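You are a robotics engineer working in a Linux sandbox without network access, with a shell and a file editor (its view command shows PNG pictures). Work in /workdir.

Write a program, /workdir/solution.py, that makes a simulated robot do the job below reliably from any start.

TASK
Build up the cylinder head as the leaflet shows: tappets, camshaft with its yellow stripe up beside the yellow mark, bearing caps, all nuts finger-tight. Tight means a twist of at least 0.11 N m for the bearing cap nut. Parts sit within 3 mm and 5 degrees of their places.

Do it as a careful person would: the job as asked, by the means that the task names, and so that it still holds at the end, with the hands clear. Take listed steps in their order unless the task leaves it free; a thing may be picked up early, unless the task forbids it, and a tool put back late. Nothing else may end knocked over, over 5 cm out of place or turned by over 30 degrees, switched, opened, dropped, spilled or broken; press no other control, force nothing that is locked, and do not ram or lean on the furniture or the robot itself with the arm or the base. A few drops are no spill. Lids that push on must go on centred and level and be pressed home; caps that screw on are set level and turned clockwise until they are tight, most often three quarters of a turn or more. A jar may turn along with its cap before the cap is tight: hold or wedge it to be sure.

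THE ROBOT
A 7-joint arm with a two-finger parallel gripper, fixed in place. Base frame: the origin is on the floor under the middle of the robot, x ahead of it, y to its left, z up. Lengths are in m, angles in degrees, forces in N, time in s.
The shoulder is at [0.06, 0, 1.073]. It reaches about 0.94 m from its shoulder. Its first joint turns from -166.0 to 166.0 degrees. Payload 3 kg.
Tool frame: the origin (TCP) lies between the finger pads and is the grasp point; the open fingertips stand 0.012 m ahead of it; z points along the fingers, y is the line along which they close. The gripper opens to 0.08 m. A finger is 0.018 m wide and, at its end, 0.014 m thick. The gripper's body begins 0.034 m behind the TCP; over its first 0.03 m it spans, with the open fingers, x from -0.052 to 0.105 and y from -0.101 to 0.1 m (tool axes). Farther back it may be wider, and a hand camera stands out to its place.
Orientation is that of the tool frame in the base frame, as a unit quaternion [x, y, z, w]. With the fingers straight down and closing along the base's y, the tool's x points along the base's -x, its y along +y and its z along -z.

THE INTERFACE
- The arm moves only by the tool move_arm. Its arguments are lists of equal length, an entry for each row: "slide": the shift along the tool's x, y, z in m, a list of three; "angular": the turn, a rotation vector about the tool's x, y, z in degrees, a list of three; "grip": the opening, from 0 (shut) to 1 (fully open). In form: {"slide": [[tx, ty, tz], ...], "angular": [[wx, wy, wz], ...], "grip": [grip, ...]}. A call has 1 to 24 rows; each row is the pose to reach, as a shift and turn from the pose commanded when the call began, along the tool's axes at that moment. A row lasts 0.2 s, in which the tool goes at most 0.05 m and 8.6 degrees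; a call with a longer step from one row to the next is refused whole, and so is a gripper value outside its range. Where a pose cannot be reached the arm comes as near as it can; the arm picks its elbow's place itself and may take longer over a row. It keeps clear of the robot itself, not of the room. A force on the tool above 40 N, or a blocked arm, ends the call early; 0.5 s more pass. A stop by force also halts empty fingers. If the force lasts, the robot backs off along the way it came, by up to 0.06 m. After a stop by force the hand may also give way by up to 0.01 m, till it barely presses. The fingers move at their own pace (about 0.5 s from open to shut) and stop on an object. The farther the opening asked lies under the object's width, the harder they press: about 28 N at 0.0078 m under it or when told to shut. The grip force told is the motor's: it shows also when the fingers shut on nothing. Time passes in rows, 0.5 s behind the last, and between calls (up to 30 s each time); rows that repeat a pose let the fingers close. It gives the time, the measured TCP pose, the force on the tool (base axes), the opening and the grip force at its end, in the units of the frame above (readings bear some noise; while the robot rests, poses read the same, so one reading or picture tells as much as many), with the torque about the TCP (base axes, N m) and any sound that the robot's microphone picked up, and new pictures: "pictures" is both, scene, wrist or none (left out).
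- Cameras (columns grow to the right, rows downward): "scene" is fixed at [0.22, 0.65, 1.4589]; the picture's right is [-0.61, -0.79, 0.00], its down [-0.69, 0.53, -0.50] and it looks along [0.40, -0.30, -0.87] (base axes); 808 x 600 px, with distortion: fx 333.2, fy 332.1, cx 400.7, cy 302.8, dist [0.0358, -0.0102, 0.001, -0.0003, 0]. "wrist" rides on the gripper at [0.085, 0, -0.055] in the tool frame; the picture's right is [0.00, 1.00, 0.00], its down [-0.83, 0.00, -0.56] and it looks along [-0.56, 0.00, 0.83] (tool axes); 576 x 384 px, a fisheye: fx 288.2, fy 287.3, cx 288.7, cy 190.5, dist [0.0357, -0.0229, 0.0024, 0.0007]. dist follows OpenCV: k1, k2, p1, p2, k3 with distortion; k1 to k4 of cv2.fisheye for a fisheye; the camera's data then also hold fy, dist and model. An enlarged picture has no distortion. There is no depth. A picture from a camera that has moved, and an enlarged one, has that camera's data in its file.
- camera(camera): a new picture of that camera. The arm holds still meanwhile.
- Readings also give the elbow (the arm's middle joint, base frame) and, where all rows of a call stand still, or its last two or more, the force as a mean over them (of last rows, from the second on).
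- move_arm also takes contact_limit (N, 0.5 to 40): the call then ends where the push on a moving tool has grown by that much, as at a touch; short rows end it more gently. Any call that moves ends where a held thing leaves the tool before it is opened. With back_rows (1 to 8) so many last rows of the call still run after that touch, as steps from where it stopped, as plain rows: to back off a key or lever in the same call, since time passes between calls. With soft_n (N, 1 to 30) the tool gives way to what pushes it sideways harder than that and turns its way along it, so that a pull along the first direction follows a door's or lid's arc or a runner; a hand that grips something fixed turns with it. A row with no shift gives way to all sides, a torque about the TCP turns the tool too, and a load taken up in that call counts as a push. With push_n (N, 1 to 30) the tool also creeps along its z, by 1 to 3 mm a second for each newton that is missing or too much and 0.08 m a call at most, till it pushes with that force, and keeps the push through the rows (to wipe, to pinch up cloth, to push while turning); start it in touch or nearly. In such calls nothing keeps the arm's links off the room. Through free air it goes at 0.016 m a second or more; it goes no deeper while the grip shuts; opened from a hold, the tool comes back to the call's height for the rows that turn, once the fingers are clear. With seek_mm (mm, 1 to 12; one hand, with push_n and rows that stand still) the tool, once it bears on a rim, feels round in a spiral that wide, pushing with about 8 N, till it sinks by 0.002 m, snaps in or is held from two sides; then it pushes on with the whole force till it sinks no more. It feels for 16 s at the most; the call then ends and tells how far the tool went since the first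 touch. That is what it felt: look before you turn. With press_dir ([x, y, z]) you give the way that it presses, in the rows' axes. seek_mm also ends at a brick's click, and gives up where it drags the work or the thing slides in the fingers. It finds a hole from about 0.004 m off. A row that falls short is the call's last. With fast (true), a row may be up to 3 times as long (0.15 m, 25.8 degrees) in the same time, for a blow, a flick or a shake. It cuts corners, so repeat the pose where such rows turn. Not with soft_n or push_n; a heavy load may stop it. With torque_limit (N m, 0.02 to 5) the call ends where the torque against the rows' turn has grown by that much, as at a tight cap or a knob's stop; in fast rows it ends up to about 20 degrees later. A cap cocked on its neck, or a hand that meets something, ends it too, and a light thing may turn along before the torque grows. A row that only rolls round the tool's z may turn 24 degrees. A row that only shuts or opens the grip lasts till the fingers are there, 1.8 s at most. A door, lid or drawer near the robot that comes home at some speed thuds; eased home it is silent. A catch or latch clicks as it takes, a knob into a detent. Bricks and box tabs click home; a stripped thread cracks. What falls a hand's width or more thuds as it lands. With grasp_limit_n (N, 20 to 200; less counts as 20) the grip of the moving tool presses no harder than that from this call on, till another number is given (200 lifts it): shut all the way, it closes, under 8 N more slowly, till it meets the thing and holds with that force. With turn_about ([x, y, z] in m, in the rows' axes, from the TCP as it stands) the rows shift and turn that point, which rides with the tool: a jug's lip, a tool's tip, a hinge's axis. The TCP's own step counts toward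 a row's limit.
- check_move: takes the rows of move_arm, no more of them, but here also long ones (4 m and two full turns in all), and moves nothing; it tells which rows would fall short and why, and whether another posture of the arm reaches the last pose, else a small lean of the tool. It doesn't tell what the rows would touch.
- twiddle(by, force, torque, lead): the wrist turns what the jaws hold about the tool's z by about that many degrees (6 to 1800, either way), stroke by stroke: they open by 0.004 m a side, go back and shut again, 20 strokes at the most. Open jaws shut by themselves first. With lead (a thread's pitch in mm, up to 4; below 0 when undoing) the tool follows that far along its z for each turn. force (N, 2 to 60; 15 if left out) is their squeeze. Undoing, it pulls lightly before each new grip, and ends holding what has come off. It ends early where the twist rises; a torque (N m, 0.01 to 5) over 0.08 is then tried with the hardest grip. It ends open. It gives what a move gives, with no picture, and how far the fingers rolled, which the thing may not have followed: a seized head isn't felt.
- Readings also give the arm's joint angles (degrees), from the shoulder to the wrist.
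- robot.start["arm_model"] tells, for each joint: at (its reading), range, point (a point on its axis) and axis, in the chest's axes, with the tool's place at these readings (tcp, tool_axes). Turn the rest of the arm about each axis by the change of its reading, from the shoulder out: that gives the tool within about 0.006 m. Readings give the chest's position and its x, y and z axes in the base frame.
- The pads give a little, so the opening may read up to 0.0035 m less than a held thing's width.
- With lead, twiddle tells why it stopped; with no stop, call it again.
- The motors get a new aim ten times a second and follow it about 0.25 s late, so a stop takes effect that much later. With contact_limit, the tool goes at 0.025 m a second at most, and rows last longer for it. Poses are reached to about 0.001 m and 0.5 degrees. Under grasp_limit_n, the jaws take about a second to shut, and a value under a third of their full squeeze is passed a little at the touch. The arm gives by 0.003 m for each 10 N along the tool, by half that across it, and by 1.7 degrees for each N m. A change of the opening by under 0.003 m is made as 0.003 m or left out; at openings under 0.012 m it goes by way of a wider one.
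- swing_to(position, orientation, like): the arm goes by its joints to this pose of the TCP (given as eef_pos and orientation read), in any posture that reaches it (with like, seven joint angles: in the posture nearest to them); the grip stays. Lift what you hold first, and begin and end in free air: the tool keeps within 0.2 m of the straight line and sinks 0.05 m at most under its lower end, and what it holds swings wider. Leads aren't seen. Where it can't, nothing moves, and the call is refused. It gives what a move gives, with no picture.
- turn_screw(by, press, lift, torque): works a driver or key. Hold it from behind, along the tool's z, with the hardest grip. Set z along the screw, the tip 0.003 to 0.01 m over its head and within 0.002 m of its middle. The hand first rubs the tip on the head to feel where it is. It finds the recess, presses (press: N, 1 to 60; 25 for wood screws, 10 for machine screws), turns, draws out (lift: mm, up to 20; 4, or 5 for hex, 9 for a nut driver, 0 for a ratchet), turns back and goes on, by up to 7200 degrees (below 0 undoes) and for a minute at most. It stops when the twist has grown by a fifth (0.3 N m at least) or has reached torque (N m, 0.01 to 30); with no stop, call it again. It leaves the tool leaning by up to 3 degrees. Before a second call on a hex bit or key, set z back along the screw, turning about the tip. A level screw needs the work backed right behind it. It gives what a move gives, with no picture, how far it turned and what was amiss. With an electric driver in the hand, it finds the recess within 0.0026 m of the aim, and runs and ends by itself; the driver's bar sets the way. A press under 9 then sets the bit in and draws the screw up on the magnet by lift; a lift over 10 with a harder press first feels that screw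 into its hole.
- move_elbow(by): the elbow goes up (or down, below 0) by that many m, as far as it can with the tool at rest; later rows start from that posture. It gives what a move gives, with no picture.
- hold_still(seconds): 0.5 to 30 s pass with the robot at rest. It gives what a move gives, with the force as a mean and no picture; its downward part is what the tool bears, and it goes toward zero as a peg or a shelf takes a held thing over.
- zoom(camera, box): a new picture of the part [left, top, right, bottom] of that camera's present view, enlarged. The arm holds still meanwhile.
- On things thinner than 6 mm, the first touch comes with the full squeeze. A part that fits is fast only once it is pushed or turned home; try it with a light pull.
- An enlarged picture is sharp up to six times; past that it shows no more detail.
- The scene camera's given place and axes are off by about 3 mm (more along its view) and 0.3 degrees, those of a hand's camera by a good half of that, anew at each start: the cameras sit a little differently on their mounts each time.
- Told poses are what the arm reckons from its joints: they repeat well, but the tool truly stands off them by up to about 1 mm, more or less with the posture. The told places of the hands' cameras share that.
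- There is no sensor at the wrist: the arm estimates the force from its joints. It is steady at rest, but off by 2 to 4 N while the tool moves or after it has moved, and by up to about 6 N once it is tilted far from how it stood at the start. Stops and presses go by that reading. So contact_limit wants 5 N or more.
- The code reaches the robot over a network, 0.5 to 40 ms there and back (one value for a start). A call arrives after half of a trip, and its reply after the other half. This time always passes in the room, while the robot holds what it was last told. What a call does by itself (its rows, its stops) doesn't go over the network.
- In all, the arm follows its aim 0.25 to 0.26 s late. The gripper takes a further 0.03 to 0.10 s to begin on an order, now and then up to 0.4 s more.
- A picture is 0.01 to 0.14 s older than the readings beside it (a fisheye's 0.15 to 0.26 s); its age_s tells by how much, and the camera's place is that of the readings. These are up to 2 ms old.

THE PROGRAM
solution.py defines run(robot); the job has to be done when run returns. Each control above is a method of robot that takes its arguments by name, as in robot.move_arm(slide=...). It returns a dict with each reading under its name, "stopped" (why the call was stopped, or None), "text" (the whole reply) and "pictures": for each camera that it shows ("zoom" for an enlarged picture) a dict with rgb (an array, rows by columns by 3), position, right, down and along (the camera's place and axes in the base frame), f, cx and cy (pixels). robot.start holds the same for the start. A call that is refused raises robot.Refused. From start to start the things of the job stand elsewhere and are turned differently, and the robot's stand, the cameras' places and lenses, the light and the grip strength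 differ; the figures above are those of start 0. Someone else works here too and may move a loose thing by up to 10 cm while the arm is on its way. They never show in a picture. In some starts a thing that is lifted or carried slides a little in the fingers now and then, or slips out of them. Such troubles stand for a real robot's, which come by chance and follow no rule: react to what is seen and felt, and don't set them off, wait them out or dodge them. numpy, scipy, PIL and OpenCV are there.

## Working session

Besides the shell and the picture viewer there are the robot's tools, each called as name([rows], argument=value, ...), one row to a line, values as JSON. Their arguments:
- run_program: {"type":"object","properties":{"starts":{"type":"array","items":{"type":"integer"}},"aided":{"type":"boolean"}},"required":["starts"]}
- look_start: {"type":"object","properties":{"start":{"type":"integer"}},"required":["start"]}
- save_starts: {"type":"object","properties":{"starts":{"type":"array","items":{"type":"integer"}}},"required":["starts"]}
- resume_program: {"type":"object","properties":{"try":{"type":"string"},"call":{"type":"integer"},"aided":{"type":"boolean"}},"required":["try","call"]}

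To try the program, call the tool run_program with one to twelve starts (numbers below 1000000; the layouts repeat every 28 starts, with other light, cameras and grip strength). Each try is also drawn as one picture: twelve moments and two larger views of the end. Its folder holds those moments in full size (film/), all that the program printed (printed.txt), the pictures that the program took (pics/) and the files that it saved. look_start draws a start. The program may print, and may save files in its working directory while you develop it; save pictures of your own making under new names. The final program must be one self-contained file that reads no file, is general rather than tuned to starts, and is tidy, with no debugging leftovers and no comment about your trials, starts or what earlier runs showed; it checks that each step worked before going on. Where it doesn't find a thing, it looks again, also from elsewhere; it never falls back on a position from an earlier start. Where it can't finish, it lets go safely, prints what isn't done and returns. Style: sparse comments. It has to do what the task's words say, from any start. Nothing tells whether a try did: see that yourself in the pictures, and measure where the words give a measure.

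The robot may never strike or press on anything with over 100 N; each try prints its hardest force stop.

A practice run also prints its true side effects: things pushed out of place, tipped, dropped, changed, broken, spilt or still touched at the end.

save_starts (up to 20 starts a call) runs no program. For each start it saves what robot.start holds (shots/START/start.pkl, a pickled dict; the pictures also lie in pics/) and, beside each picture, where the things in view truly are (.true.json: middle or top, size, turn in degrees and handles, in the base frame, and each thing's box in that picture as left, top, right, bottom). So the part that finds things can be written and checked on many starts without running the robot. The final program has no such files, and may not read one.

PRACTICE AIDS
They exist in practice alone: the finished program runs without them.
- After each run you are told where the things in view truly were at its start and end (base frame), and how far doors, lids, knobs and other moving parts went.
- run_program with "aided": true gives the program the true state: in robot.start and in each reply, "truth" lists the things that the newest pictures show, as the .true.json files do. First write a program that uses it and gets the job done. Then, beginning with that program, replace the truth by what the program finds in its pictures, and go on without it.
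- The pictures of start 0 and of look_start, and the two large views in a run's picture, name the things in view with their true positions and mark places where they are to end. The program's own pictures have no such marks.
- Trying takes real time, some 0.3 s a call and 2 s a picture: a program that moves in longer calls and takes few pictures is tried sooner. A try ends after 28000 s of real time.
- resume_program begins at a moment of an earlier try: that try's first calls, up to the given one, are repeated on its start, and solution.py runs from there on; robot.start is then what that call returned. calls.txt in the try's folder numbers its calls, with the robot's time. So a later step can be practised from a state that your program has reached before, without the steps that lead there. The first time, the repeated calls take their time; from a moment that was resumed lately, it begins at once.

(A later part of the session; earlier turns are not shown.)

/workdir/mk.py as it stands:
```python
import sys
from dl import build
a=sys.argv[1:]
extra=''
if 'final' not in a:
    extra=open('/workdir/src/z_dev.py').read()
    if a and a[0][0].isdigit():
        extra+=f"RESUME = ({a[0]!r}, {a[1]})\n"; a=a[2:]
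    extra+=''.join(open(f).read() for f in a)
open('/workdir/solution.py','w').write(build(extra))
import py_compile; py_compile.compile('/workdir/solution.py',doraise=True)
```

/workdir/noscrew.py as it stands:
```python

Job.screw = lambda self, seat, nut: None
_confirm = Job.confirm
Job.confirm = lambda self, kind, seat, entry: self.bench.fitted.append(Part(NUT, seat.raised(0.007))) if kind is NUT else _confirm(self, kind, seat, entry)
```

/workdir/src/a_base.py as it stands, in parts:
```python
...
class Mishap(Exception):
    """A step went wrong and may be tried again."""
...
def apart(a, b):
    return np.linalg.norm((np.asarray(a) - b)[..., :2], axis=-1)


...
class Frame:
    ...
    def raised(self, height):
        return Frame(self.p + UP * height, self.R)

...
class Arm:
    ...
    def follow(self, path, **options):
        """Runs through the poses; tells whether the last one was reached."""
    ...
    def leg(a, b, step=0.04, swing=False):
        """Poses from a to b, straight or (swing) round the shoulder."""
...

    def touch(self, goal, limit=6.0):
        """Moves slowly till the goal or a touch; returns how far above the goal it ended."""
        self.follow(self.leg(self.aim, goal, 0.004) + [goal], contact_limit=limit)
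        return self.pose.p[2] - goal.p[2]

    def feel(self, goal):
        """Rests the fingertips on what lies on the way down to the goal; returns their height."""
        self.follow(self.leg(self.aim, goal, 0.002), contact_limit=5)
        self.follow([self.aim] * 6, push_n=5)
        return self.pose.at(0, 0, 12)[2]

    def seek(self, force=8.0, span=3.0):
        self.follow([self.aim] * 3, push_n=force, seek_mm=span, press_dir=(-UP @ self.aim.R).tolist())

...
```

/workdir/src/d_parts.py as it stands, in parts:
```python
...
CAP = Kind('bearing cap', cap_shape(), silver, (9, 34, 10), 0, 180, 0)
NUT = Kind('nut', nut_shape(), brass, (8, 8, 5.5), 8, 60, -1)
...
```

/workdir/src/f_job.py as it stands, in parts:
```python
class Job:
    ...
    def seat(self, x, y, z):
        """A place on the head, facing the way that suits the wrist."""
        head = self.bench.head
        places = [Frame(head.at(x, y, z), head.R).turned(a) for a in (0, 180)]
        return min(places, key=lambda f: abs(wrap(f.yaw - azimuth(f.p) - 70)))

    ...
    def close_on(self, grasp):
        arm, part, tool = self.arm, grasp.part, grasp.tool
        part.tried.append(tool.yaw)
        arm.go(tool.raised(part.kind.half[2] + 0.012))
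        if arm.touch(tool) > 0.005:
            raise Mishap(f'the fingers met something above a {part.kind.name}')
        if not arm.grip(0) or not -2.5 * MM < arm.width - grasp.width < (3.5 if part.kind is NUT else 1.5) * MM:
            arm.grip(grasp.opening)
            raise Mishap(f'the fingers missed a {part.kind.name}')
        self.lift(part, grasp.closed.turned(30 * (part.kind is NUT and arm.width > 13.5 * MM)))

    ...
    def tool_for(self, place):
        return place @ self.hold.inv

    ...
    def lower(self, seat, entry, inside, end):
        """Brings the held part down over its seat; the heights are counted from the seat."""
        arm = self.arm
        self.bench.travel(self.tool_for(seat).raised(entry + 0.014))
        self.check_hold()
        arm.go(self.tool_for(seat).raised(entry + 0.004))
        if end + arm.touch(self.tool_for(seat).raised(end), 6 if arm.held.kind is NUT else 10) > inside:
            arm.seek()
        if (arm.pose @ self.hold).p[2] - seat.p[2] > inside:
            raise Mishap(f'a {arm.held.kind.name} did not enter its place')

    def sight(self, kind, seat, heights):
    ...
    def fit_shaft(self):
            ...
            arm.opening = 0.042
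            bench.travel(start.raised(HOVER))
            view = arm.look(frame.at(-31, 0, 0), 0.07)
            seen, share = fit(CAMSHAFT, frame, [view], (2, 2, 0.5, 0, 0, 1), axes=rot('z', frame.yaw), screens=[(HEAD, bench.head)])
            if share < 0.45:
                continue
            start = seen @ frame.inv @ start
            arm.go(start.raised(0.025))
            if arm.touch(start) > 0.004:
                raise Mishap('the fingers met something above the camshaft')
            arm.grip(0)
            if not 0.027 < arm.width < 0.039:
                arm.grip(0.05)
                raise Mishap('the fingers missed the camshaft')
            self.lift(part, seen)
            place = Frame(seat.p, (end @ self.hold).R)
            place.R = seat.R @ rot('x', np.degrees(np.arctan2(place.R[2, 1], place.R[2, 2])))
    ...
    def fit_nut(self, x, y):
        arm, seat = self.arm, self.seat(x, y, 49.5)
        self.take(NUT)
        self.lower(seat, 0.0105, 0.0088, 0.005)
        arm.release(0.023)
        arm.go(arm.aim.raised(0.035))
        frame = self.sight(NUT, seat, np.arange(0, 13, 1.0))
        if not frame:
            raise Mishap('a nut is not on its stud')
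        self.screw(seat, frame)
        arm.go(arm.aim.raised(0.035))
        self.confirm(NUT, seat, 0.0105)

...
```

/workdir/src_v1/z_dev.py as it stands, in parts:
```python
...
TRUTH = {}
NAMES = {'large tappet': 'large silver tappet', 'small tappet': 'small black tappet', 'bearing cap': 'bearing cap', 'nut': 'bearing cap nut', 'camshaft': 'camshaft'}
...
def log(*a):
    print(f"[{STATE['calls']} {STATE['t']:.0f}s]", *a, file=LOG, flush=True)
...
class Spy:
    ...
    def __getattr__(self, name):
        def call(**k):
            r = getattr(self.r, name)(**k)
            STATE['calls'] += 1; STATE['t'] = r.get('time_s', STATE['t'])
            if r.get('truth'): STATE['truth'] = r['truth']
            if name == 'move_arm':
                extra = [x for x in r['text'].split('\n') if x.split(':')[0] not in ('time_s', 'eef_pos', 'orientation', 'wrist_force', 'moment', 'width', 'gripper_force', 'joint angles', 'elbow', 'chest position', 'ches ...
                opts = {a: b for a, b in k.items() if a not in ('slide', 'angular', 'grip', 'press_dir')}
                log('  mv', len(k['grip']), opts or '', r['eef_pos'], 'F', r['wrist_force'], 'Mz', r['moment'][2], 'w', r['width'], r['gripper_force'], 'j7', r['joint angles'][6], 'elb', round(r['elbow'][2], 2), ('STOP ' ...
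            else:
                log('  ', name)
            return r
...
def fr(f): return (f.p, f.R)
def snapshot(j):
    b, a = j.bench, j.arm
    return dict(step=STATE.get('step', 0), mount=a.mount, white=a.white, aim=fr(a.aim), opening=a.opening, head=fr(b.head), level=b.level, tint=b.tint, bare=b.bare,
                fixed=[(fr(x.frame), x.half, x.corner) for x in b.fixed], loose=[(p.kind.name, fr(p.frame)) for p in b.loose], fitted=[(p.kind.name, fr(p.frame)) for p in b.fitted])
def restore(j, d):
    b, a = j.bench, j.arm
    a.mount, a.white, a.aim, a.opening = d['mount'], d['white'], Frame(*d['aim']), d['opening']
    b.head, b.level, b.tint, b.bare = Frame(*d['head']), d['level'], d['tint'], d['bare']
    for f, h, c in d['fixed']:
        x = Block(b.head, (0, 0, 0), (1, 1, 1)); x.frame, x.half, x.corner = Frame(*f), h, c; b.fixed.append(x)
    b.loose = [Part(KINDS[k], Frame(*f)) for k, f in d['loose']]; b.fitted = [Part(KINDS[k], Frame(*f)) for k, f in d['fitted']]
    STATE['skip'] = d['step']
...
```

```bash
cd /workdir; cat > ed.py <<'EOF'
def sub(f,a,b,n=1):
    f='/workdir/src/'+[x for x in __import__('os').listdir('/workdir/src') if x[0]==f][0]
    s=open(f).read(); assert s.count(a)>=1,(f,a); open(f,'w').write(s.replace(a,b) if n==0 else s.replace(a,b,n))
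def between(f,a,b,new):
    f='/workdir/src/'+[x for x in __import__('os').listdir('/workdir/src') if x[0]==f][0]
    s=open(f).read(); i=s.index(a); j=s.index(b,i+1) if b else len(s); open(f,'w').write(s[:i]+new+s[j:])
EOF
python3 - <<'EOF'
from ed import *
sub('z',"mount=a.mount, white","camera=fr(a.camera), mount=a.mount, white")
sub('z',"    b.head, b.level, b.tint","    a.camera = Frame(*d['camera'])\n    b.head, b.level, b.tint")
sub('a',"def touch(self, goal, limit=6.0):","def touch(self, goal, limit=6.0, step=0.002):")
sub('a',"self.leg(self.aim, goal, 0.004) + [goal]","self.leg(self.aim, goal, step) + [goal]")
sub('a',"        self.follow(self.leg(self.aim, goal, 0.002), contact_limit=5)\n","        self.touch(goal, 5)\n")
sub('a',"""        self.follow([self.aim] * 3, push_n=force""","""        \"\"\"Feels round for an opening; tells whether one was found.\"\"\"
        return not self.follow([self.aim] * 3, push_n=force""")
sub('f',"if arm.touch(tool) > 0.005:","if arm.touch(tool, step=0.004) > 0.005:")
sub('f',"if arm.touch(start) > 0.004:","if arm.touch(start, step=0.004) > 0.004:")
sub('f',"self.lower(seat, 0.0105, 0.0088, 0.005)","self.lower(seat, 0.0105, 0.0083, 0.004)")
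sub('f',"""        if end + arm.touch(self.tool_for(seat).raised(end), 6 if arm.held.kind is NUT else 10) > inside:
            arm.seek()
        if (arm.pose @ self.hold).p[2] - seat.p[2] > inside:
            raise Mishap(f'a {arm.held.kind.name} did not enter its place')
""","""        kind = arm.held.kind
        if end + arm.touch(self.tool_for(seat).raised(end), 6 if kind is NUT else 10, 0.004 if kind is CAP else 0.002) > inside:
            if arm.seek() and kind is NUT:
                inside = entry + 0.002
        now = (arm.pose @ self.hold).p
        if now[2] - seat.p[2] > inside or apart(now, seat.p) > 0.0045:
            raise Mishap(f'a {kind.name} did not enter its place')
""")
sub('z',"""            if name == 'move_arm':""","""            if r.get('truth') and name != 'move_arm':
                for x in r['truth']:
                    key = (x['name'], tuple(x['centre']))
                    if x.get('tilt', 0) > 8 and x['name'] in NAMES.values() and key not in TRUTH:
                        TRUTH[key] = 1; log('TILTED', x['name'], x['centre'], x['yaw'], x['tilt'])
            if name == 'move_arm':""")
EOF
python3 mk.py noscrew.py; cat > lg.sh <<'EOF'
#!/bin/bash
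# summary of a batch
for d in /workdir/runs/$1_*; do echo "== $(basename $d) $(grep -h 'fit head.*share (' $d/log.txt | awk '{print $7}' | tr -d ']' | tr '\n' ' ') seeks $(grep -c seek_mm $d/log.txt)"; grep -h "PRINT\|TILTED\|passed its limit\|out of reach\|blocked" $d/log.txt | grep -v Traceback | cut -c1-${2:-170} | head -${3:-8}; done
EOF
chmod +x lg.sh; sed -n 1,40p shots/0/pics/000_wrist.true.json | tr -d '\n ' | cut -c1-600
```

```text
{"time_s":0.0,"things":[{"name":"largesilvertappet","centre":[0.213,0.701,0.757],"size":[0.033,0.033,0.026],"yaw":-28.0,"tilt":0,"foot_top_z":[0.744,0.77]},{"name":"smallblacktappet","centre":[0.277,0.666,0.757],"size":[0.028,0.028,0.026],"yaw":-28.0,"tilt":0,"foot_top_z":[0.744,0.77],"box":[581,45,604,73]},{"name":"largesilvertappet","centre":[0.309,0.726,0.757],"size":[0.033,0.033,0.026],"yaw":-28.0,"tilt":0,"foot_top_z":[0.744,0.77],"box":[591,66,611,93]},{"name":"smallblacktappet","centre":[0.246,0.76,0.757],"size":[0.028,0.028,0.026],"yaw":-28.0,"tilt":0,"foot_top_z":[0.744,0.77]},{"name"
```

run_program(starts=[10,12,13,14,15,16,17,18,19,20], aided=true)

```text
start 10: the program ran to its end; ended at 585 s after 333 calls; force stops 0; side effects: none; picture: runs/028_start10/film.png
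truly, at the start (base frame, m): large silver tappet middle [0.165, 0.698, 0.757], turned -71.0 degrees; small black tappet middle [0.188, 0.63, 0.757], turned -71.0 degrees; large silver tappet middle [0.252, 0.652, 0.757], turned -71.0 degrees; small black tappet middle [0.229, 0.72, 0.757], turned -71.0 degrees; large silver tappet middle [0.293, 0.742, 0.757], turned -71.0 degrees; small black tappet middle [0.317, 0.674, 0.757], turned -71.0 degrees; camshaft middle [0.414, 0.409, 0.769], turned -41.0 degrees; bearing cap middle [0.785, 0.409, 0.754], turned -42.0 degrees; bearing cap middle [0.824, 0.372, 0.754], turned -47.0 degrees; bearing cap middle [0.863, 0.334, 0.754], turned -43.0 degrees; bearing cap nut middle [0.73, 0.352, 0.749], turned -44.0 degrees; bearing cap nut middle [0.695, 0.317, 0.749], turned -35.0 degrees; bearing cap nut middle [0.768, 0.315, 0.749], turned -27.0 degrees; bearing cap nut middle [0.733, 0.279, 0.749], turned -18.0 degrees; bearing cap nut middle [0.807, 0.277, 0.749], turned -10.0 degrees; bearing cap nut middle [0.772, 0.241, 0.749], turned -1.0 degrees
truly, at the end (base frame, m): large silver tappet middle [0.427, 0.609, 0.82], turned -106.0 degrees; small black tappet middle [0.467, 0.568, 0.82], turned -106.0 degrees; large silver tappet middle [0.568, 0.467, 0.82], turned -113.0 degrees; small black tappet middle [0.538, 0.497, 0.82], turned -106.0 degrees; large silver tappet middle [0.497, 0.538, 0.82], turned -96.0 degrees; camshaft middle [0.507, 0.529, 0.848], turned -45.0 degrees; bearing cap middle [0.447, 0.588, 0.859], turned -45.0 degrees; bearing cap middle [0.518, 0.517, 0.859], turned -45.0 degrees; bearing cap middle [0.589, 0.447, 0.859], turned -45.0 degrees; bearing cap nut middle [0.571, 0.43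, 0.881], turned -15.0 degrees; bearing cap nut middle [0.464, 0.605, 0.881], turned -75.0 degrees; bearing cap nut middle [0.43, 0.571, 0.881], turned -15.0 degrees; bearing cap nut middle [0.535, 0.535, 0.881], turned 45.0 degrees; bearing cap nut middle [0.605, 0.464, 0.881], turned -15.0 degrees; bearing cap nut middle [0.501, 0.501, 0.881], turned 45.0 degrees; camshaft rest middle [0.426, 0.399, 0.754], turned -41.0 degrees
bearing cap: no bearing cap could be taken
real 635 cpu 52 loose 0 fitted 16

start 12: the program ran to its end; ended at 459 s after 272 calls; force stops 0; side effects: none; picture: runs/028_start12/film.png
truly, at the start (base frame, m): large silver tappet middle [0.185, 0.671, 0.757], turned -41.0 degrees; small black tappet middle [0.239, 0.624, 0.757], turned -41.0 degrees; large silver tappet middle [0.284, 0.675, 0.757], turned -41.0 degrees; small black tappet middle [0.23, 0.723, 0.757], turned -41.0 degrees; large silver tappet middle [0.275, 0.774, 0.757], turned -41.0 degrees; small black tappet middle [0.329, 0.726, 0.757], turned -41.0 degrees; camshaft middle [0.369, 0.33, 0.769], turned -35.0 degrees; bearing cap middle [0.744, 0.295, 0.754], turned -59.0 degrees; bearing cap middle [0.77, 0.248, 0.754], turned -64.0 degrees; bearing cap middle [0.796, 0.2, 0.754], turned -60.0 degrees; bearing cap nut middle [0.674, 0.256, 0.749], turned -61.0 degrees; bearing cap nut middle [0.63, 0.232, 0.749], turned -52.0 degrees; bearing cap nut middle [0.7, 0.209, 0.749], turned -44.0 degrees; bearing cap nut middle [0.656, 0.185, 0.749], turned -35.0 degrees; bearing cap nut middle [0.726, 0.162, 0.749], turned -27.0 degrees; bearing cap nut middle [0.682, 0.138, 0.749], turned -18.0 degrees
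truly, at the end (base frame, m): large silver tappet middle [0.391, 0.573, 0.82], turned -76.0 degrees; large silver tappet middle [0.462, 0.503, 0.82], turned -88.0 degrees; small black tappet middle [0.503, 0.462, 0.82], turned -76.0 degrees; large silver tappet middle [0.533, 0.432, 0.82], turned -66.0 degrees; camshaft middle [0.472, 0.493, 0.848], turned -45.0 degrees; bearing cap middle [0.553, 0.411, 0.859], turned -45.0 degrees; bearing cap middle [0.483, 0.482, 0.859], turned -45.0 degrees; bearing cap middle [0.412, 0.552, 0.859], turned -45.0 degrees; bearing cap nut middle [0.429, 0.57, 0.881], turned -15.0 degrees; bearing cap nut middle [0.395, 0.536, 0.881], turned -75.0 degrees; bearing cap nut middle [0.57, 0.429, 0.881], turned -15.0 degrees; bearing cap nut middle [0.536, 0.395, 0.881], turned 45.0 degrees; bearing cap nut middle [0.499, 0.499, 0.881], turned -15.0 degrees; bearing cap nut middle [0.465, 0.465, 0.881], turned 45.0 degrees; cylinder head leaflet middle [0.746, 0.606, 0.873], turned -52.0 degrees; camshaft rest middle [0.382, 0.321, 0.754], turned -35.0 degrees
real 481 cpu 37 loose 0 fitted 16

start 13: the program ran to its end; ended at 467 s after 264 calls; force stops 0; side effects: none; picture: runs/028_start13/film.png
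truly, at the start (base frame, m): large silver tappet middle [0.459, 0.561, 0.757], turned -117.0 degrees; small black tappet middle [0.426, 0.497, 0.757], turned -117.0 degrees; large silver tappet middle [0.487, 0.466, 0.757], turned -117.0 degrees; small black tappet middle [0.52, 0.53, 0.757], turned -117.0 degrees; large silver tappet middle [0.58, 0.499, 0.757], turned -117.0 degrees; small black tappet middle [0.547, 0.435, 0.757], turned -117.0 degrees; camshaft middle [0.427, 0.17, 0.769], turned -94.0 degrees; bearing cap middle [0.653, -0.158, 0.754], turned -89.0 degrees; bearing cap middle [0.652, -0.212, 0.754], turned -94.0 degrees; bearing cap middle [0.651, -0.266, 0.754], turned -90.0 degrees; bearing cap nut middle [0.573, -0.156, 0.749], turned -91.0 degrees; bearing cap nut middle [0.523, -0.156, 0.749], turned -82.0 degrees; bearing cap nut middle [0.572, -0.21, 0.749], turned -74.0 degrees; bearing cap nut middle [0.522, -0.21, 0.749], turned -65.0 degrees; bearing cap nut middle [0.572, -0.264, 0.749], turned -57.0 degrees; bearing cap nut middle [0.522, -0.264, 0.749], turned -48.0 degrees
truly, at the end (base frame, m): small black tappet middle [0.582, 0.021, 0.82], turned -167.0 degrees; small black tappet middle [0.582, 0.121, 0.82], turned -157.0 degrees; camshaft middle [0.582, 0.165, 0.848], turned -90.0 degrees; bearing cap middle [0.582, 0.149, 0.859], turned -90.0 degrees; bearing cap middle [0.582, 0.249, 0.859], turned -90.0 degrees; bearing cap middle [0.582, 0.05, 0.859], turned -90.0 degrees; bearing cap nut middle [0.558, 0.25, 0.881], turned -60.0 degrees; bearing cap nut middle [0.606, 0.15, 0.881], turned -120.0 degrees; bearing cap nut middle [0.558, 0.05, 0.881], turned -60.0 degrees; bearing cap nut middle [0.606, 0.25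, 0.881], turned 0.0 degrees; bearing cap nut middle [0.606, 0.05, 0.881], turned -60.0 degrees; bearing cap nut middle [0.558, 0.15, 0.881], turned 0.0 degrees; cylinder head leaflet middle [0.83, 0.171, 0.873], turned -88.0 degrees; camshaft rest middle [0.426, 0.155, 0.754], turned -94.0 degrees; bearing cap tray middle [0.598, -0.211, 0.746], turned -91.0 degrees
real 493 cpu 38 loose 0 fitted 16

start 14: the program ran to its end; ended at 518 s after 303 calls; force stops 0; side effects: none; picture: runs/028_start14/film.png
truly, at the start (base frame, m): large silver tappet middle [0.181, 0.702, 0.757], turned -31.0 degrees; small black tappet middle [0.242, 0.664, 0.757], turned -31.0 degrees; large silver tappet middle [0.277, 0.723, 0.757], turned -31.0 degrees; small black tappet middle [0.216, 0.76, 0.757], turned -31.0 degrees; large silver tappet middle [0.251, 0.818, 0.757], turned -31.0 degrees; small black tappet middle [0.313, 0.781, 0.757], turned -31.0 degrees; camshaft middle [0.298, 0.424, 0.769], turned -44.0 degrees; bearing cap middle [0.657, 0.444, 0.754], turned -27.0 degrees; bearing cap middle [0.704, 0.418, 0.754], turned -32.0 degrees; bearing cap middle [0.751, 0.391, 0.754], turned -28.0 degrees; bearing cap nut middle [0.593, 0.33, 0.749], turned -20.0 degrees; bearing cap nut middle [0.665, 0.348, 0.749], turned -12.0 degrees; bearing cap nut middle [0.641, 0.304, 0.749], turned -3.0 degrees; bearing cap nut middle [0.712, 0.322, 0.749], turned 5.0 degrees; bearing cap nut middle [0.688, 0.278, 0.749], turned 14.0 degrees; camshaft rest middle [0.309, 0.413, 0.754], turned -44.0 degrees
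truly, at the end (base frame, m): small black tappet middle [0.467, 0.497, 0.82], turned 114.0 degrees; small black tappet middle [0.397, 0.568, 0.82], turned -67.0 degrees; small black tappet middle [0.538, 0.426, 0.82], turned -58.0 degrees; camshaft middle [0.436, 0.528, 0.848], turned -45.0 degrees; bearing cap middle [0.518, 0.446, 0.859], turned -45.0 degrees; bearing cap middle [0.447, 0.517, 0.859], turned -45.0 degrees; bearing cap middle [0.376, 0.588, 0.859], turned -45.0 degrees; bearing cap nut middle [0.535, 0.464, 0.881], turned -15.0 degrees; bearing cap nut middle [0.501, 0.43, 0.881], turned -15.0 degrees; bearing cap nut middle [0.393, 0.605, 0.881], turned -15.0 degrees; bearing cap nut middle [0.464, 0.535, 0.881], turned 45.0 degrees; bearing cap nut middle [0.43, 0.501, 0.881], turned 45.0 degrees; bearing cap tray middle [0.678, 0.371, 0.746], turned -29.0 degrees; camshaft rest middle [0.309, 0.413, 0.754], turned -44.0 degrees; cylinder head leaflet middle [0.671, 0.768, 0.873], turned -43.0 degrees
real 527 cpu 38 loose 0 fitted 16

start 15: the program ran to its end; ended at 526 s after 218 calls; force stops 0; side effects: none; picture: runs/028_start15/film.png
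truly, at the start (base frame, m): large silver tappet middle [0.127, 0.662, 0.757], turned -30.0 degrees; small black tappet middle [0.189, 0.626, 0.757], turned -30.0 degrees; large silver tappet middle [0.223, 0.684, 0.757], turned -30.0 degrees; small black tappet middle [0.161, 0.721, 0.757], turned -30.0 degrees; large silver tappet middle [0.195, 0.779, 0.757], turned -30.0 degrees; small black tappet middle [0.257, 0.743, 0.757], turned -30.0 degrees; camshaft middle [0.328, 0.391, 0.769], turned -35.0 degrees; bearing cap middle [0.692, 0.268, 0.754], turned -18.0 degrees; bearing cap middle [0.742, 0.249, 0.754], turned -23.0 degrees; bearing cap middle [0.793, 0.23, 0.754], turned -19.0 degrees; bearing cap nut middle [0.664, 0.193, 0.749], turned -20.0 degrees; bearing cap nut middle [0.646, 0.146, 0.749], turned -11.0 degrees; bearing cap nut middle [0.714, 0.174, 0.749], turned -3.0 degrees; bearing cap nut middle [0.697, 0.127, 0.749], turned 6.0 degrees; bearing cap nut middle [0.765, 0.155, 0.749], turned 14.0 degrees; bearing cap nut middle [0.747, 0.108, 0.749], turned 23.0 degrees
truly, at the end (base frame, m): large silver tappet middle [0.391, 0.573, 0.82], turned -74.0 degrees; small black tappet middle [0.432, 0.533, 0.82], turned -63.0 degrees; large silver tappet middle [0.462, 0.503, 0.82], turned -75.0 degrees; small black tappet middle [0.503, 0.462, 0.82], turned -65.0 degrees; large silver tappet middle [0.532, 0.432, 0.82], turned -106.0 degrees; small black tappet middle [0.573, 0.391, 0.82], turned -65.0 degrees; camshaft middle [0.471, 0.493, 0.848], turned -45.0 degrees; bearing cap middle [0.692, 0.268, 0.754], turned -18.0 degrees; bearing cap middle [0.742, 0.249, 0.754], turned -23.0 degrees; bearing cap middle [0.793, 0.23,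 0.754], turned -19.0 degrees; bearing cap nut middle [0.664, 0.193, 0.749], turned -20.0 degrees; bearing cap nut middle [0.646, 0.146, 0.749], turned -11.0 degrees; bearing cap nut middle [0.714, 0.174, 0.749], turned -3.0 degrees; bearing cap nut middle [0.697, 0.127, 0.749], turned 6.0 degrees; bearing cap nut middle [0.765, 0.155, 0.749], turned 14.0 degrees; bearing cap nut middle [0.747, 0.108, 0.749], turned 23.0 degrees
bearing cap: no bearing cap could be taken
bearing cap: no bearing cap could be taken
bearing cap: no bearing cap could be taken
Traceback (most recent call last):
  File "solution.py", line 1368, in run
    _run(Spy(robot))
    ~~~~^^^^^^^^^^^^
  File "solution.py", line 1270, in run
    Job(robot).run()
    ~~~~~~~~~~~~~~^^
  File "solution.py", line 1262, in run
    self.insist('bearing cap', self.fit_cap, x)
    ~~~~~~~~~~~^^^^^^^^^^^^^^^^^^^^^^^^^^^^^^^^
  File "solution.py", line 1359, in _ins
    _insist(self, name, *a)
    ~~~~~~~^^^^^^^^^^^^^^^^
  File "solution.py", line 1239, in insist
    raise Unfinished(f'{name} failed repeatedly')
<run_path>.Unfinished: bearing cap failed repeatedly

real 508 cpu 85 loose 9 fitted 7

start 16: the program ran to its end; ended at 716 s after 342 calls; force stops 0; side effects: none; picture: runs/028_start16/film.png
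truly, at the start (base frame, m): large silver tappet middle [0.063, 0.772, 0.757], turned -56.0 degrees; small black tappet middle [0.104, 0.713, 0.757], turned -56.0 degrees; large silver tappet middle [0.16, 0.751, 0.757], turned -56.0 degrees; small black tappet middle [0.119, 0.811, 0.757], turned -56.0 degrees; large silver tappet middle [0.176, 0.849, 0.757], turned -56.0 degrees; small black tappet middle [0.216, 0.79, 0.757], turned -56.0 degrees; camshaft middle [0.301, 0.454, 0.769], turned -52.0 degrees; bearing cap middle [0.698, 0.405, 0.754], turned -60.0 degrees; bearing cap middle [0.724, 0.358, 0.754], turned -65.0 degrees; bearing cap middle [0.75, 0.31, 0.754], turned -61.0 degrees; bearing cap nut middle [0.628, 0.368, 0.749], turned -62.0 degrees; bearing cap nut middle [0.584, 0.344, 0.749], turned -53.0 degrees; bearing cap nut middle [0.654, 0.32, 0.749], turned -45.0 degrees; bearing cap nut middle [0.61, 0.296, 0.749], turned -36.0 degrees; bearing cap nut middle [0.679, 0.272, 0.749], turned -28.0 degrees; bearing cap nut middle [0.635, 0.249, 0.749], turned -19.0 degrees
truly, at the end (base frame, m): large silver tappet middle [0.426, 0.609, 0.82], turned -103.0 degrees; small black tappet middle [0.397, 0.638, 0.82], turned -101.0 degrees; large silver tappet middle [0.356, 0.679, 0.82], turned -89.0 degrees; small black tappet middle [0.238, 0.786, 0.758], turned 11.0 degrees; large silver tappet middle [0.497, 0.538, 0.82], turned -90.0 degrees; small black tappet middle [0.468, 0.568, 0.82], turned -92.0 degrees; camshaft middle [0.301, 0.454, 0.769], turned -52.0 degrees; bearing cap middle [0.698, 0.405, 0.754], turned -60.0 degrees; bearing cap middle [0.724, 0.358, 0.754], turned -65.0 degrees; bearing cap middle [0.75, 0.31,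 0.754], turned -61.0 degrees; bearing cap nut middle [0.628, 0.368, 0.749], turned -62.0 degrees; bearing cap nut middle [0.584, 0.344, 0.749], turned -53.0 degrees; bearing cap nut middle [0.654, 0.32, 0.749], turned -45.0 degrees; bearing cap nut middle [0.61, 0.296, 0.749], turned -36.0 degrees; bearing cap nut middle [0.679, 0.272, 0.749], turned -28.0 degrees; bearing cap nut middle [0.635, 0.249, 0.749], turned -19.0 degrees
small tappet: a small tappet slipped out of the fingers
small tappet: no small tappet could be taken
small tappet: no small tappet could be taken
Traceback (most recent call last):
  File "solution.py", line 1368, in run
    _run(Spy(robot))
    ~~~~^^^^^^^^^^^^
  File "solution.py", line 1270, in run
    Job(robot).run()
    ~~~~~~~~~~~~~~^^
  File "solution.py", line 1259, in run
    self.insist(kind.name, self.fit_tappet, kind, x)
    ~~~~~~~~~~~^^^^^^^^^^^^^^^^^^^^^^^^^^^^^^^^^^^^^
  File "solution.py", line 1359, in _ins
    _insist(self, name, *a)
    ~~~~~~~^^^^^^^^^^^^^^^^
  File "solution.py", line 1239, in insist
    raise Unfinished(f'{name} failed repeatedly')
<run_path>.Unfinished: small tappet failed repeatedly

real 683 cpu 135 loose 11 fitted 5

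start 17: the program ran to its end; ended at 1262 s after 604 calls; force stops 0; side effects: none; picture: runs/028_start17/film.png
truly, at the start (base frame, m): large silver tappet middle [0.05, 0.722, 0.757], turned -34.0 degrees; small black tappet middle [0.109, 0.682, 0.757], turned -34.0 degrees; large silver tappet middle [0.147, 0.739, 0.757], turned -34.0 degrees; small black tappet middle [0.087, 0.779, 0.757], turned -34.0 degrees; large silver tappet middle [0.125, 0.835, 0.757], turned -34.0 degrees; small black tappet middle [0.185, 0.795, 0.757], turned -34.0 degrees; camshaft middle [0.237, 0.438, 0.769], turned -49.0 degrees; bearing cap middle [0.521, 0.345, 0.754], turned -37.0 degrees; bearing cap middle [0.563, 0.311, 0.754], turned -42.0 degrees; bearing cap middle [0.605, 0.277, 0.754], turned -38.0 degrees; bearing cap nut middle [0.471, 0.283, 0.749], turned -39.0 degrees; bearing cap nut middle [0.44, 0.244, 0.749], turned -30.0 degrees; bearing cap nut middle [0.513, 0.249, 0.749], turned -22.0 degrees; bearing cap nut middle [0.482, 0.21, 0.749], turned -13.0 degrees; bearing cap nut middle [0.555, 0.215, 0.749], turned -5.0 degrees; bearing cap nut middle [0.524, 0.176, 0.749], turned 4.0 degrees
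truly, at the end (base frame, m): small black tappet middle [0.361, 0.603, 0.82], turned -79.0 degrees; large silver tappet middle [0.391, 0.574, 0.82], turned -79.0 degrees; small black tappet middle [0.432, 0.532, 0.82], turned -79.0 degrees; large silver tappet middle [0.462, 0.503, 0.82], turned -79.0 degrees; small black tappet middle [0.503, 0.462, 0.82], turned -68.0 degrees; camshaft middle [0.401, 0.563, 0.848], turned -45.0 degrees; bearing cap middle [0.341, 0.623, 0.859], turned -45.0 degrees; bearing cap middle [0.412, 0.553, 0.859], turned -45.0 degrees; bearing cap middle [0.594, 0.308, 0.753], turned 168.0 degrees; bearing cap nut middle [0.471, 0.283, 0.749], turned -39.0 degrees; bearing cap nut middle [0.44, 0.244, 0.749], turned -30.0 degrees; bearing cap nut middle [0.513, 0.249, 0.749], turned -22.0 degrees; bearing cap nut middle [0.482, 0.21, 0.749], turned -13.0 degrees; bearing cap nut middle [0.555, 0.215, 0.749], turned -5.0 degrees; bearing cap nut middle [0.524, 0.176, 0.749], turned 4.0 degrees; camshaft rest middle [0.248, 0.427, 0.754], turned -49.0 degrees
bearing cap: a bearing cap slipped out of the fingers
bearing cap: no bearing cap could be taken
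bearing cap: no bearing cap could be taken
bearing cap: no bearing cap could be taken
Traceback (most recent call last):
  File "solution.py", line 1368, in run
    _run(Spy(robot))
    ~~~~^^^^^^^^^^^^
  File "solution.py", line 1270, in run
    Job(robot).run()
    ~~~~~~~~~~~~~~^^
  File "solution.py", line 1262, in run
    self.insist('bearing cap', self.fit_cap, x)
    ~~~~~~~~~~~^^^^^^^^^^^^^^^^^^^^^^^^^^^^^^^^
  File "solution.py", line 1359, in _ins
    _insist(self, name, *a)
    ~~~~~~~^^^^^^^^^^^^^^^^
  File "solution.py", line 1239, in insist
    raise Unfinished(f'{name} failed repeatedly')
<run_path>.Unfinished: bearing cap failed repeatedly

real 1132 cpu 238 loose 5 fitted 9

start 18: the program ran to its end; ended at 503 s after 299 calls; force stops 0; side effects: none; picture: runs/028_start18/film.png
truly, at the start (base frame, m): large silver tappet middle [0.129, 0.695, 0.757], turned -43.0 degrees; small black tappet middle [0.182, 0.646, 0.757], turned -43.0 degrees; large silver tappet middle [0.228, 0.696, 0.757], turned -43.0 degrees; small black tappet middle [0.175, 0.745, 0.757], turned -43.0 degrees; large silver tappet middle [0.221, 0.795, 0.757], turned -43.0 degrees; small black tappet middle [0.274, 0.746, 0.757], turned -43.0 degrees; camshaft middle [0.263, 0.382, 0.769], turned -45.0 degrees; bearing cap middle [0.644, 0.422, 0.754], turned -35.0 degrees; bearing cap middle [0.687, 0.389, 0.754], turned -40.0 degrees; bearing cap middle [0.73, 0.356, 0.754], turned -36.0 degrees; bearing cap nut middle [0.596, 0.359, 0.749], turned -37.0 degrees; bearing cap nut middle [0.565, 0.319, 0.749], turned -28.0 degrees; bearing cap nut middle [0.638, 0.326, 0.749], turned -20.0 degrees; bearing cap nut middle [0.608, 0.286,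 0.749], turned -11.0 degrees; bearing cap nut middle [0.681, 0.293, 0.749], turned -3.0 degrees; bearing cap nut middle [0.651, 0.253, 0.749], turned 6.0 degrees
truly, at the end (base frame, m): large silver tappet middle [0.285, 0.609, 0.82], turned -75.0 degrees; large silver tappet middle [0.426, 0.468, 0.82], turned -79.0 degrees; large silver tappet middle [0.356, 0.538, 0.82], turned -74.0 degrees; small black tappet middle [0.397, 0.497, 0.82], turned -157.0 degrees; camshaft middle [0.366, 0.528, 0.848], turned -45.0 degrees; bearing cap middle [0.377, 0.517, 0.859], turned -45.0 degrees; bearing cap middle [0.306, 0.588, 0.859], turned -45.0 degrees; bearing cap middle [0.447, 0.447, 0.859], turned -45.0 degrees; bearing cap nut middle [0.288, 0.571, 0.881], turned -15.0 degrees; bearing cap nut middle [0.393, 0.535, 0.881], turned -75.0 degrees; bearing cap nut middle [0.43, 0.43, 0.881], turned -15.0 degrees; bearing cap nut middle [0.322, 0.605, 0.881], turned 46.0 degrees; bearing cap nut middle [0.464, 0.464, 0.881], turned 45.0 degrees; bearing cap nut middle [0.359, 0.501, 0.881], turned 45.0 degrees; camshaft rest middle [0.274, 0.37, 0.754], turned -45.0 degrees; bearing cap tray middle [0.654, 0.346, 0.746], turned -37.0 degrees
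real 518 cpu 36 loose 0 fitted 16

start 19: the program ran to its end; ended at 514 s after 301 calls; force stops 0; side effects: none; picture: runs/028_start19/film.png
truly, at the start (base frame, m): large silver tappet middle [0.233, 0.707, 0.757], turned -37.0 degrees; small black tappet middle [0.29, 0.664, 0.757], turned -37.0 degrees; large silver tappet middle [0.331, 0.718, 0.757], turned -37.0 degrees; small black tappet middle [0.274, 0.761, 0.757], turned -37.0 degrees; large silver tappet middle [0.316, 0.815, 0.757], turned -37.0 degrees; small black tappet middle [0.373, 0.772, 0.757], turned -37.0 degrees; camshaft middle [0.277, 0.425, 0.769], turned -42.0 degrees; bearing cap middle [0.717, 0.385, 0.754], turned -46.0 degrees; bearing cap middle [0.753, 0.345, 0.754], turned -51.0 degrees; bearing cap middle [0.789, 0.304, 0.754], turned -47.0 degrees; bearing cap nut middle [0.658, 0.331, 0.749], turned -48.0 degrees; bearing cap nut middle [0.62, 0.298, 0.749], turned -39.0 degrees; bearing cap nut middle [0.694, 0.291, 0.749], turned -31.0 degrees; bearing cap nut middle [0.656, 0.258, 0.749], turned -22.0 degrees; bearing cap nut middle [0.73, 0.251, 0.749], turned -14.0 degrees; bearing cap nut middle [0.692, 0.218, 0.749], turned -5.0 degrees
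truly, at the end (base frame, m): large silver tappet middle [0.356, 0.609, 0.82], turned -82.0 degrees; large silver tappet middle [0.426, 0.538, 0.82], turned -172.0 degrees; small black tappet middle [0.397, 0.568, 0.82], turned -61.0 degrees; large silver tappet middle [0.497, 0.467, 0.82], turned -63.0 degrees; small black tappet middle [0.468, 0.497, 0.82], turned -65.0 degrees; camshaft middle [0.436, 0.528, 0.848], turned -45.0 degrees; bearing cap middle [0.447, 0.517, 0.859], turned -45.0 degrees; bearing cap middle [0.376, 0.588, 0.859], turned -45.0 degrees; bearing cap middle [0.518, 0.447, 0.859], turned -45.0 degrees; bearing cap nut middle [0.501, 0.43, 0.881], turned -15.0 degrees; bearing cap nut middle [0.393, 0.605, 0.881], turned -75.0 degrees; bearing cap nut middle [0.464, 0.535, 0.881], turned -15.0 degrees; bearing cap nut middle [0.43, 0.501, 0.881], turned 45.0 degrees; bearing cap nut middle [0.535, 0.464, 0.881], turned -15.0 degrees; bearing cap nut middle [0.359, 0.571, 0.881], turned 45.0 degrees; cylinder head leaflet middle [0.739, 0.662, 0.873], turned -38.0 degrees
real 502 cpu 37 loose 0 fitted 16

start 20: the program ran to its end; ended at 234 s after 123 calls; force stops 0; side effects: none; picture: runs/028_start20/film.png
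truly, at the start (base frame, m): large silver tappet middle [0.058, 0.689, 0.757], turned -79.0 degrees; small black tappet middle [0.072, 0.618, 0.757], turned -79.0 degrees; large silver tappet middle [0.139, 0.631, 0.757], turned -79.0 degrees; small black tappet middle [0.125, 0.702, 0.757], turned -79.0 degrees; large silver tappet middle [0.192, 0.715, 0.757], turned -79.0 degrees; small black tappet middle [0.206, 0.644, 0.757], turned -79.0 degrees; camshaft middle [0.274, 0.328, 0.769], turned -43.0 degrees; bearing cap middle [0.648, 0.271, 0.754], turned -50.0 degrees; bearing cap middle [0.682, 0.228, 0.754], turned -55.0 degrees; bearing cap middle [0.715, 0.186, 0.754], turned -51.0 degrees; bearing cap nut middle [0.585, 0.221, 0.749], turned -52.0 degrees; bearing cap nut middle [0.546, 0.19, 0.749], turned -43.0 degrees; bearing cap nut middle [0.619, 0.179, 0.749], turned -35.0 degrees; bearing cap nut middle [0.58, 0.148, 0.749], turned -26.0 degrees; bearing cap nut middle [0.652, 0.136, 0.749], turned -18.0 degrees; bearing cap nut middle [0.613, 0.105, 0.749], turned -9.0 degrees
truly, at the end (base frame, m): camshaft middle [0.274, 0.328, 0.769], turned -43.0 degrees; bearing cap middle [0.648, 0.271, 0.754], turned -50.0 degrees; bearing cap middle [0.682, 0.228, 0.754], turned -55.0 degrees; bearing cap nut middle [0.585, 0.221, 0.749], turned -52.0 degrees; bearing cap nut middle [0.546, 0.19, 0.749], turned -43.0 degrees; bearing cap nut middle [0.619, 0.179, 0.749], turned -35.0 degrees; bearing cap nut middle [0.58, 0.148, 0.749], turned -26.0 degrees; camshaft rest middle [0.285, 0.317, 0.754], turned -43.0 degrees; tappet tray middle [0.132, 0.666, 0.746], turned -79.0 degrees
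Traceback (most recent call last):
  File "solution.py", line 1368, in run
    _run(Spy(robot))
    ~~~~^^^^^^^^^^^^
  File "solution.py", line 1270, in run
    Job(robot).run()
    ~~~~~~~~~~~~~~^^
  File "solution.py", line 1260, in run
    self.insist('camshaft', self.fit_shaft)
    ~~~~~~~~~~~^^^^^^^^^^^^^^^^^^^^^^^^^^^^
  File "solution.py", line 1359, in _ins
    _insist(self, name, *a)
    ~~~~~~~^^^^^^^^^^^^^^^^
  File "solution.py", line 1235, in insist
    return step(*args)
  File "solution.py", line 1153, in fit_shaft
    start, end = self.shaft_move(part, seat)
                 ~~~~~~~~~~~~~~~^^^^^^^^^^^^
  File "solution.py", line 1133, in shaft_move
    raise Unfinished('the camshaft lies where the hand cannot take it')
<run_path>.Unfinished: the camshaft lies where the hand cannot take it

real 276 cpu 31 loose 10 fitted 6
```

```bash
cd /workdir; ./lg.sh 028 150 5; for s in 16 17; do grep -B3 -A1 "left the tool" runs/028_start$s/log.txt | cut -c1-200; done; grep -h "fit \(bearing cap\|large tappet\)" runs/028_start15/log.txt | sed -n '30,50p' | cut -c1-180
```

```text
== 028_start10 825.1 824.0  seeks 2
[195 372s] PRINT bearing cap: no bearing cap could be taken
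== 028_start12 824.9 823.9  seeks 1
== 028_start13 823.8 824.1  seeks 6
== 028_start14 823.8 823.7  seeks 3
== 028_start15 824.1 823.6  seeks 2
[161 350s] PRINT bearing cap: no bearing cap could be taken
[188 436s] PRINT bearing cap: no bearing cap could be taken
[215 521s] PRINT bearing cap: no bearing cap could be taken
== 028_start16 823.6 823.5  seeks 0
[130 241s] PRINT small tappet: a small tappet slipped out of the fingers
[133 244s] TILTED small black tappet [0.238, 0.786, 0.758] 11.0 90
[245 500s] PRINT small tappet: no small tappet could be taken
[339 711s] PRINT small tappet: no small tappet could be taken
== 028_start17 824.2 824.1  seeks 1
[173 318s] PRINT bearing cap: a bearing cap slipped out of the fingers
[176 324s] TILTED bearing cap [0.594, 0.308, 0.753] -108.0 90
[368 737s] PRINT bearing cap: no bearing cap could be taken
[492 1014s] PRINT bearing cap: no bearing cap could be taken
[601 1257s] PRINT bearing cap: no bearing cap could be taken
== 028_start18 822.9 823.9  seeks 1
== 028_start19 826.0 824.3  seeks 0
== 028_start20 823.6 823.5  seeks 0
[127 237s]   mv 8 {'contact_limit': 6.0} [0.1195, 0.8126, 0.765] F [-1.6, 1.4, 1.5] Mz -0.09 w 0.0437 0.0 j7 -2.6 elb 1.09  
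[128 238s]   mv 3  [0.1195, 0.8127, 0.7652] F [-2.2, 1.3, 1.6] Mz -0.13 w 0.0273 38.4 j7 -2.6 elb 1.09  
[129 240s]   mv 5  [0.1198, 0.8125, 0.7946] F [-0.9, 0.1, -0.9] Mz -0.05 w 0.0273 39.2 j7 -2.5 elb 1.12  
[130 241s]   mv 15  [0.1198, 0.8129, 0.924] F [-0.4, 3.0, 1.0] Mz -0.01 w 0.0 28.7 j7 -2.3 elb 1.19 STOP stopped in row 4: the held thing left the tool; the commanded pose is now the measured one 
[130 241s] PRINT small tappet: a small tappet slipped out of the fingers
[170 314s]   mv 7 {'contact_limit': 6.0} [0.6058, 0.2778, 0.7655] F [2.2, 0.8, 1.0] Mz 0.13 w 0.0797 0.0 j7 -107.6 elb 1.26  
[171 315s]   mv 3  [0.6059, 0.2779, 0.7656] F [2.2, 0.8, 1.0] Mz 0.14 w 0.0668 28.1 j7 -107.6 elb 1.26  
[172 316s]   mv 5  [0.6052, 0.2778, 0.7952] F [0.3, 1.0, -0.8] Mz -0.04 w 0.0668 27.2 j7 -107.9 elb 1.28  
[173 318s]   mv 16  [0.5706, 0.357, 0.9292] F [1.7, 1.1, -1.2] Mz -0.19 w 0.0 19.6 j7 -99.8 elb 1.33 STOP stopped in row 7: the held thing left the tool; the commanded pose is now the measured one ['h
[173 318s] PRINT bearing cap: a bearing cap slipped out of the fingers
[75 155s] fit large tappet [532.0, 432.7, 818.3] yaw 135.00 tilt 0.8 moved [-0.7, 0.2, -0.8] [-0.8, 0.3, -0.0] share 0.75 err [0.0, 0.7, -1.7] yaw 1.0 true tilt 0
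[75 155s] fit large tappet [532.3, 432.4, 818.7] yaw 135.00 tilt 0.8 moved [-1.1, 0.7, -1.4] [-0.8, 0.2, -0.0] share 0.73 err [0.3, 0.4, -1.3] yaw 1.0 true tilt 0
[75 155s] fit large tappet [531.9, 432.8, 818.2] yaw 135.00 tilt 0.8 moved [-0.1, 0.3, 0.1] [-0.7, 0.4, -0.0] share 0.78 err [-0.1, 0.8, -1.8] yaw 1.0 true tilt 0
[141 284s] fit bearing cap [793.7, 229.8, 753.1] yaw -19.39 tilt 0.0 moved [0.5, -0.4, 0.0] [0.0, 0.0, 0.6] share 0.83 err [0.7, -0.2, -0.9] yaw -0.4 true tilt 0
[141 284s] fit bearing cap [692.5, 267.8, 753.1] yaw -18.76 tilt 0.0 moved [-0.2, 0.1, 0.0] [0.0, 0.0, 1.2] share 0.63 err [0.5, -0.2, -0.9] yaw -0.8 true tilt 0
[141 284s] fit bearing cap [743.1, 248.8, 753.1] yaw -23.53 tilt 0.0 moved [-0.6, 0.7, 0.0] [0.0, 0.0, -3.5] share 0.73 err [1.1, -0.2, -0.9] yaw -0.5 true tilt 0
[141 284s] fit bearing cap [832.8, 520.5, 749.1] yaw -42.18 tilt 0.0 moved [0.6, 0.8, 0.0] [0.0, 0.0, -2.2] share 0.7 err [90.8, 271.5, -4.9] yaw -19.2 true tilt 0
[143 292s] fit bearing cap [690.7, 267.8, 753.1] yaw -18.41 tilt 0.0 moved [-0.3, 0.0, 0.0] [0.0, 0.0, 0.3] share 0.5 err [-1.3, -0.2, -0.9] yaw -0.4 true tilt 0
[145 297s] fit bearing cap [793.4, 229.8, 753.1] yaw -19.41 tilt 0.0 moved [0.4, -0.4, 0.0] [0.0, 0.0, 0.6] share 0.83 err [0.4, -0.2, -0.9] yaw -0.4 true tilt 0
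[145 297s] fit bearing cap [692.2, 267.9, 753.1] yaw -18.89 tilt 0.0 moved [-0.3, 0.1, 0.0] [0.0, 0.0, 1.1] share 0.61 err [0.2, -0.1, -0.9] yaw -0.9 true tilt 0
[145 297s] fit bearing cap [742.7, 248.8, 753.1] yaw -23.67 tilt 0.0 moved [0.7, 0.6, 0.0] [0.0, 0.0, -3.7] share 0.72 err [0.7, -0.2, -0.9] yaw -0.7 true tilt 0
[145 297s] fit bearing cap [830.7, 518.7, 749.1] yaw -42.85 tilt 0.0 moved [1.7, 1.9, 0.0] [0.0, 0.0, -2.9] share 0.72 err [88.7, 269.7, -4.9] yaw -19.9 true tilt 0
[147 305s] fit bearing cap [690.9, 267.3, 753.1] yaw -18.36 tilt 0.0 moved [0.2, -0.6, 0.0] [0.0, 0.0, 0.5] share 0.47 err [-1.1, -0.7, -0.9] yaw -0.4 true tilt 0
[149 310s] fit bearing cap [793.5, 229.9, 753.1] yaw -19.48 tilt 0.0 moved [0.8, 1.0, 0.0] [0.0, 0.0, 0.5] share 0.83 err [0.5, -0.1, -0.9] yaw -0.5 true tilt 0
[149 310s] fit bearing cap [692.2, 267.7, 753.1] yaw -18.38 tilt 0.0 moved [0.1, -0.2, 0.0] [0.0, 0.0, 1.6] share 0.61 err [0.2, -0.3, -0.9] yaw -0.4 true tilt 0
[149 310s] fit bearing cap [742.8, 248.9, 753.1] yaw -23.55 tilt 0.0 moved [-0.4, 0.5, 0.0] [0.0, 0.0, -3.5] share 0.73 err [0.8, -0.1, -0.9] yaw -0.5 true tilt 0
[151 318s] fit bearing cap [690.9, 267.1, 753.1] yaw -18.42 tilt 0.0 moved [0.2, -0.5, 0.0] [0.0, 0.0, -0.0] share 0.47 err [-1.1, -0.9, -0.9] yaw -0.4 true tilt 0
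[153 324s] fit bearing cap [793.3, 229.4, 753.1] yaw -19.46 tilt 0.0 moved [0.6, 0.8, 0.0] [0.0, 0.0, 0.5] share 0.83 err [0.3, -0.6, -0.9] yaw -0.5 true tilt 0
[153 324s] fit bearing cap [692.1, 267.5, 753.1] yaw -18.72 tilt 0.0 moved [-0.1, -0.2, 0.0] [0.0, 0.0, 1.3] share 0.61 err [0.1, -0.5, -0.9] yaw -0.7 true tilt 0
[153 324s] fit bearing cap [742.7, 248.5, 753.1] yaw -23.76 tilt 0.0 moved [-0.6, 0.4, 0.0] [0.0, 0.0, -3.8] share 0.72 err [0.7, -0.5, -0.9] yaw -0.8 true tilt 0
[153 324s] fit bearing cap [827.8, 514.3, 749.1] yaw -40.83 tilt 0.0 moved [-0.9, -0.9, 0.0] [0.0, 0.0, -0.8] share 0.71 err [85.8, 265.3, -4.9] yaw -17.8 true tilt 0
```

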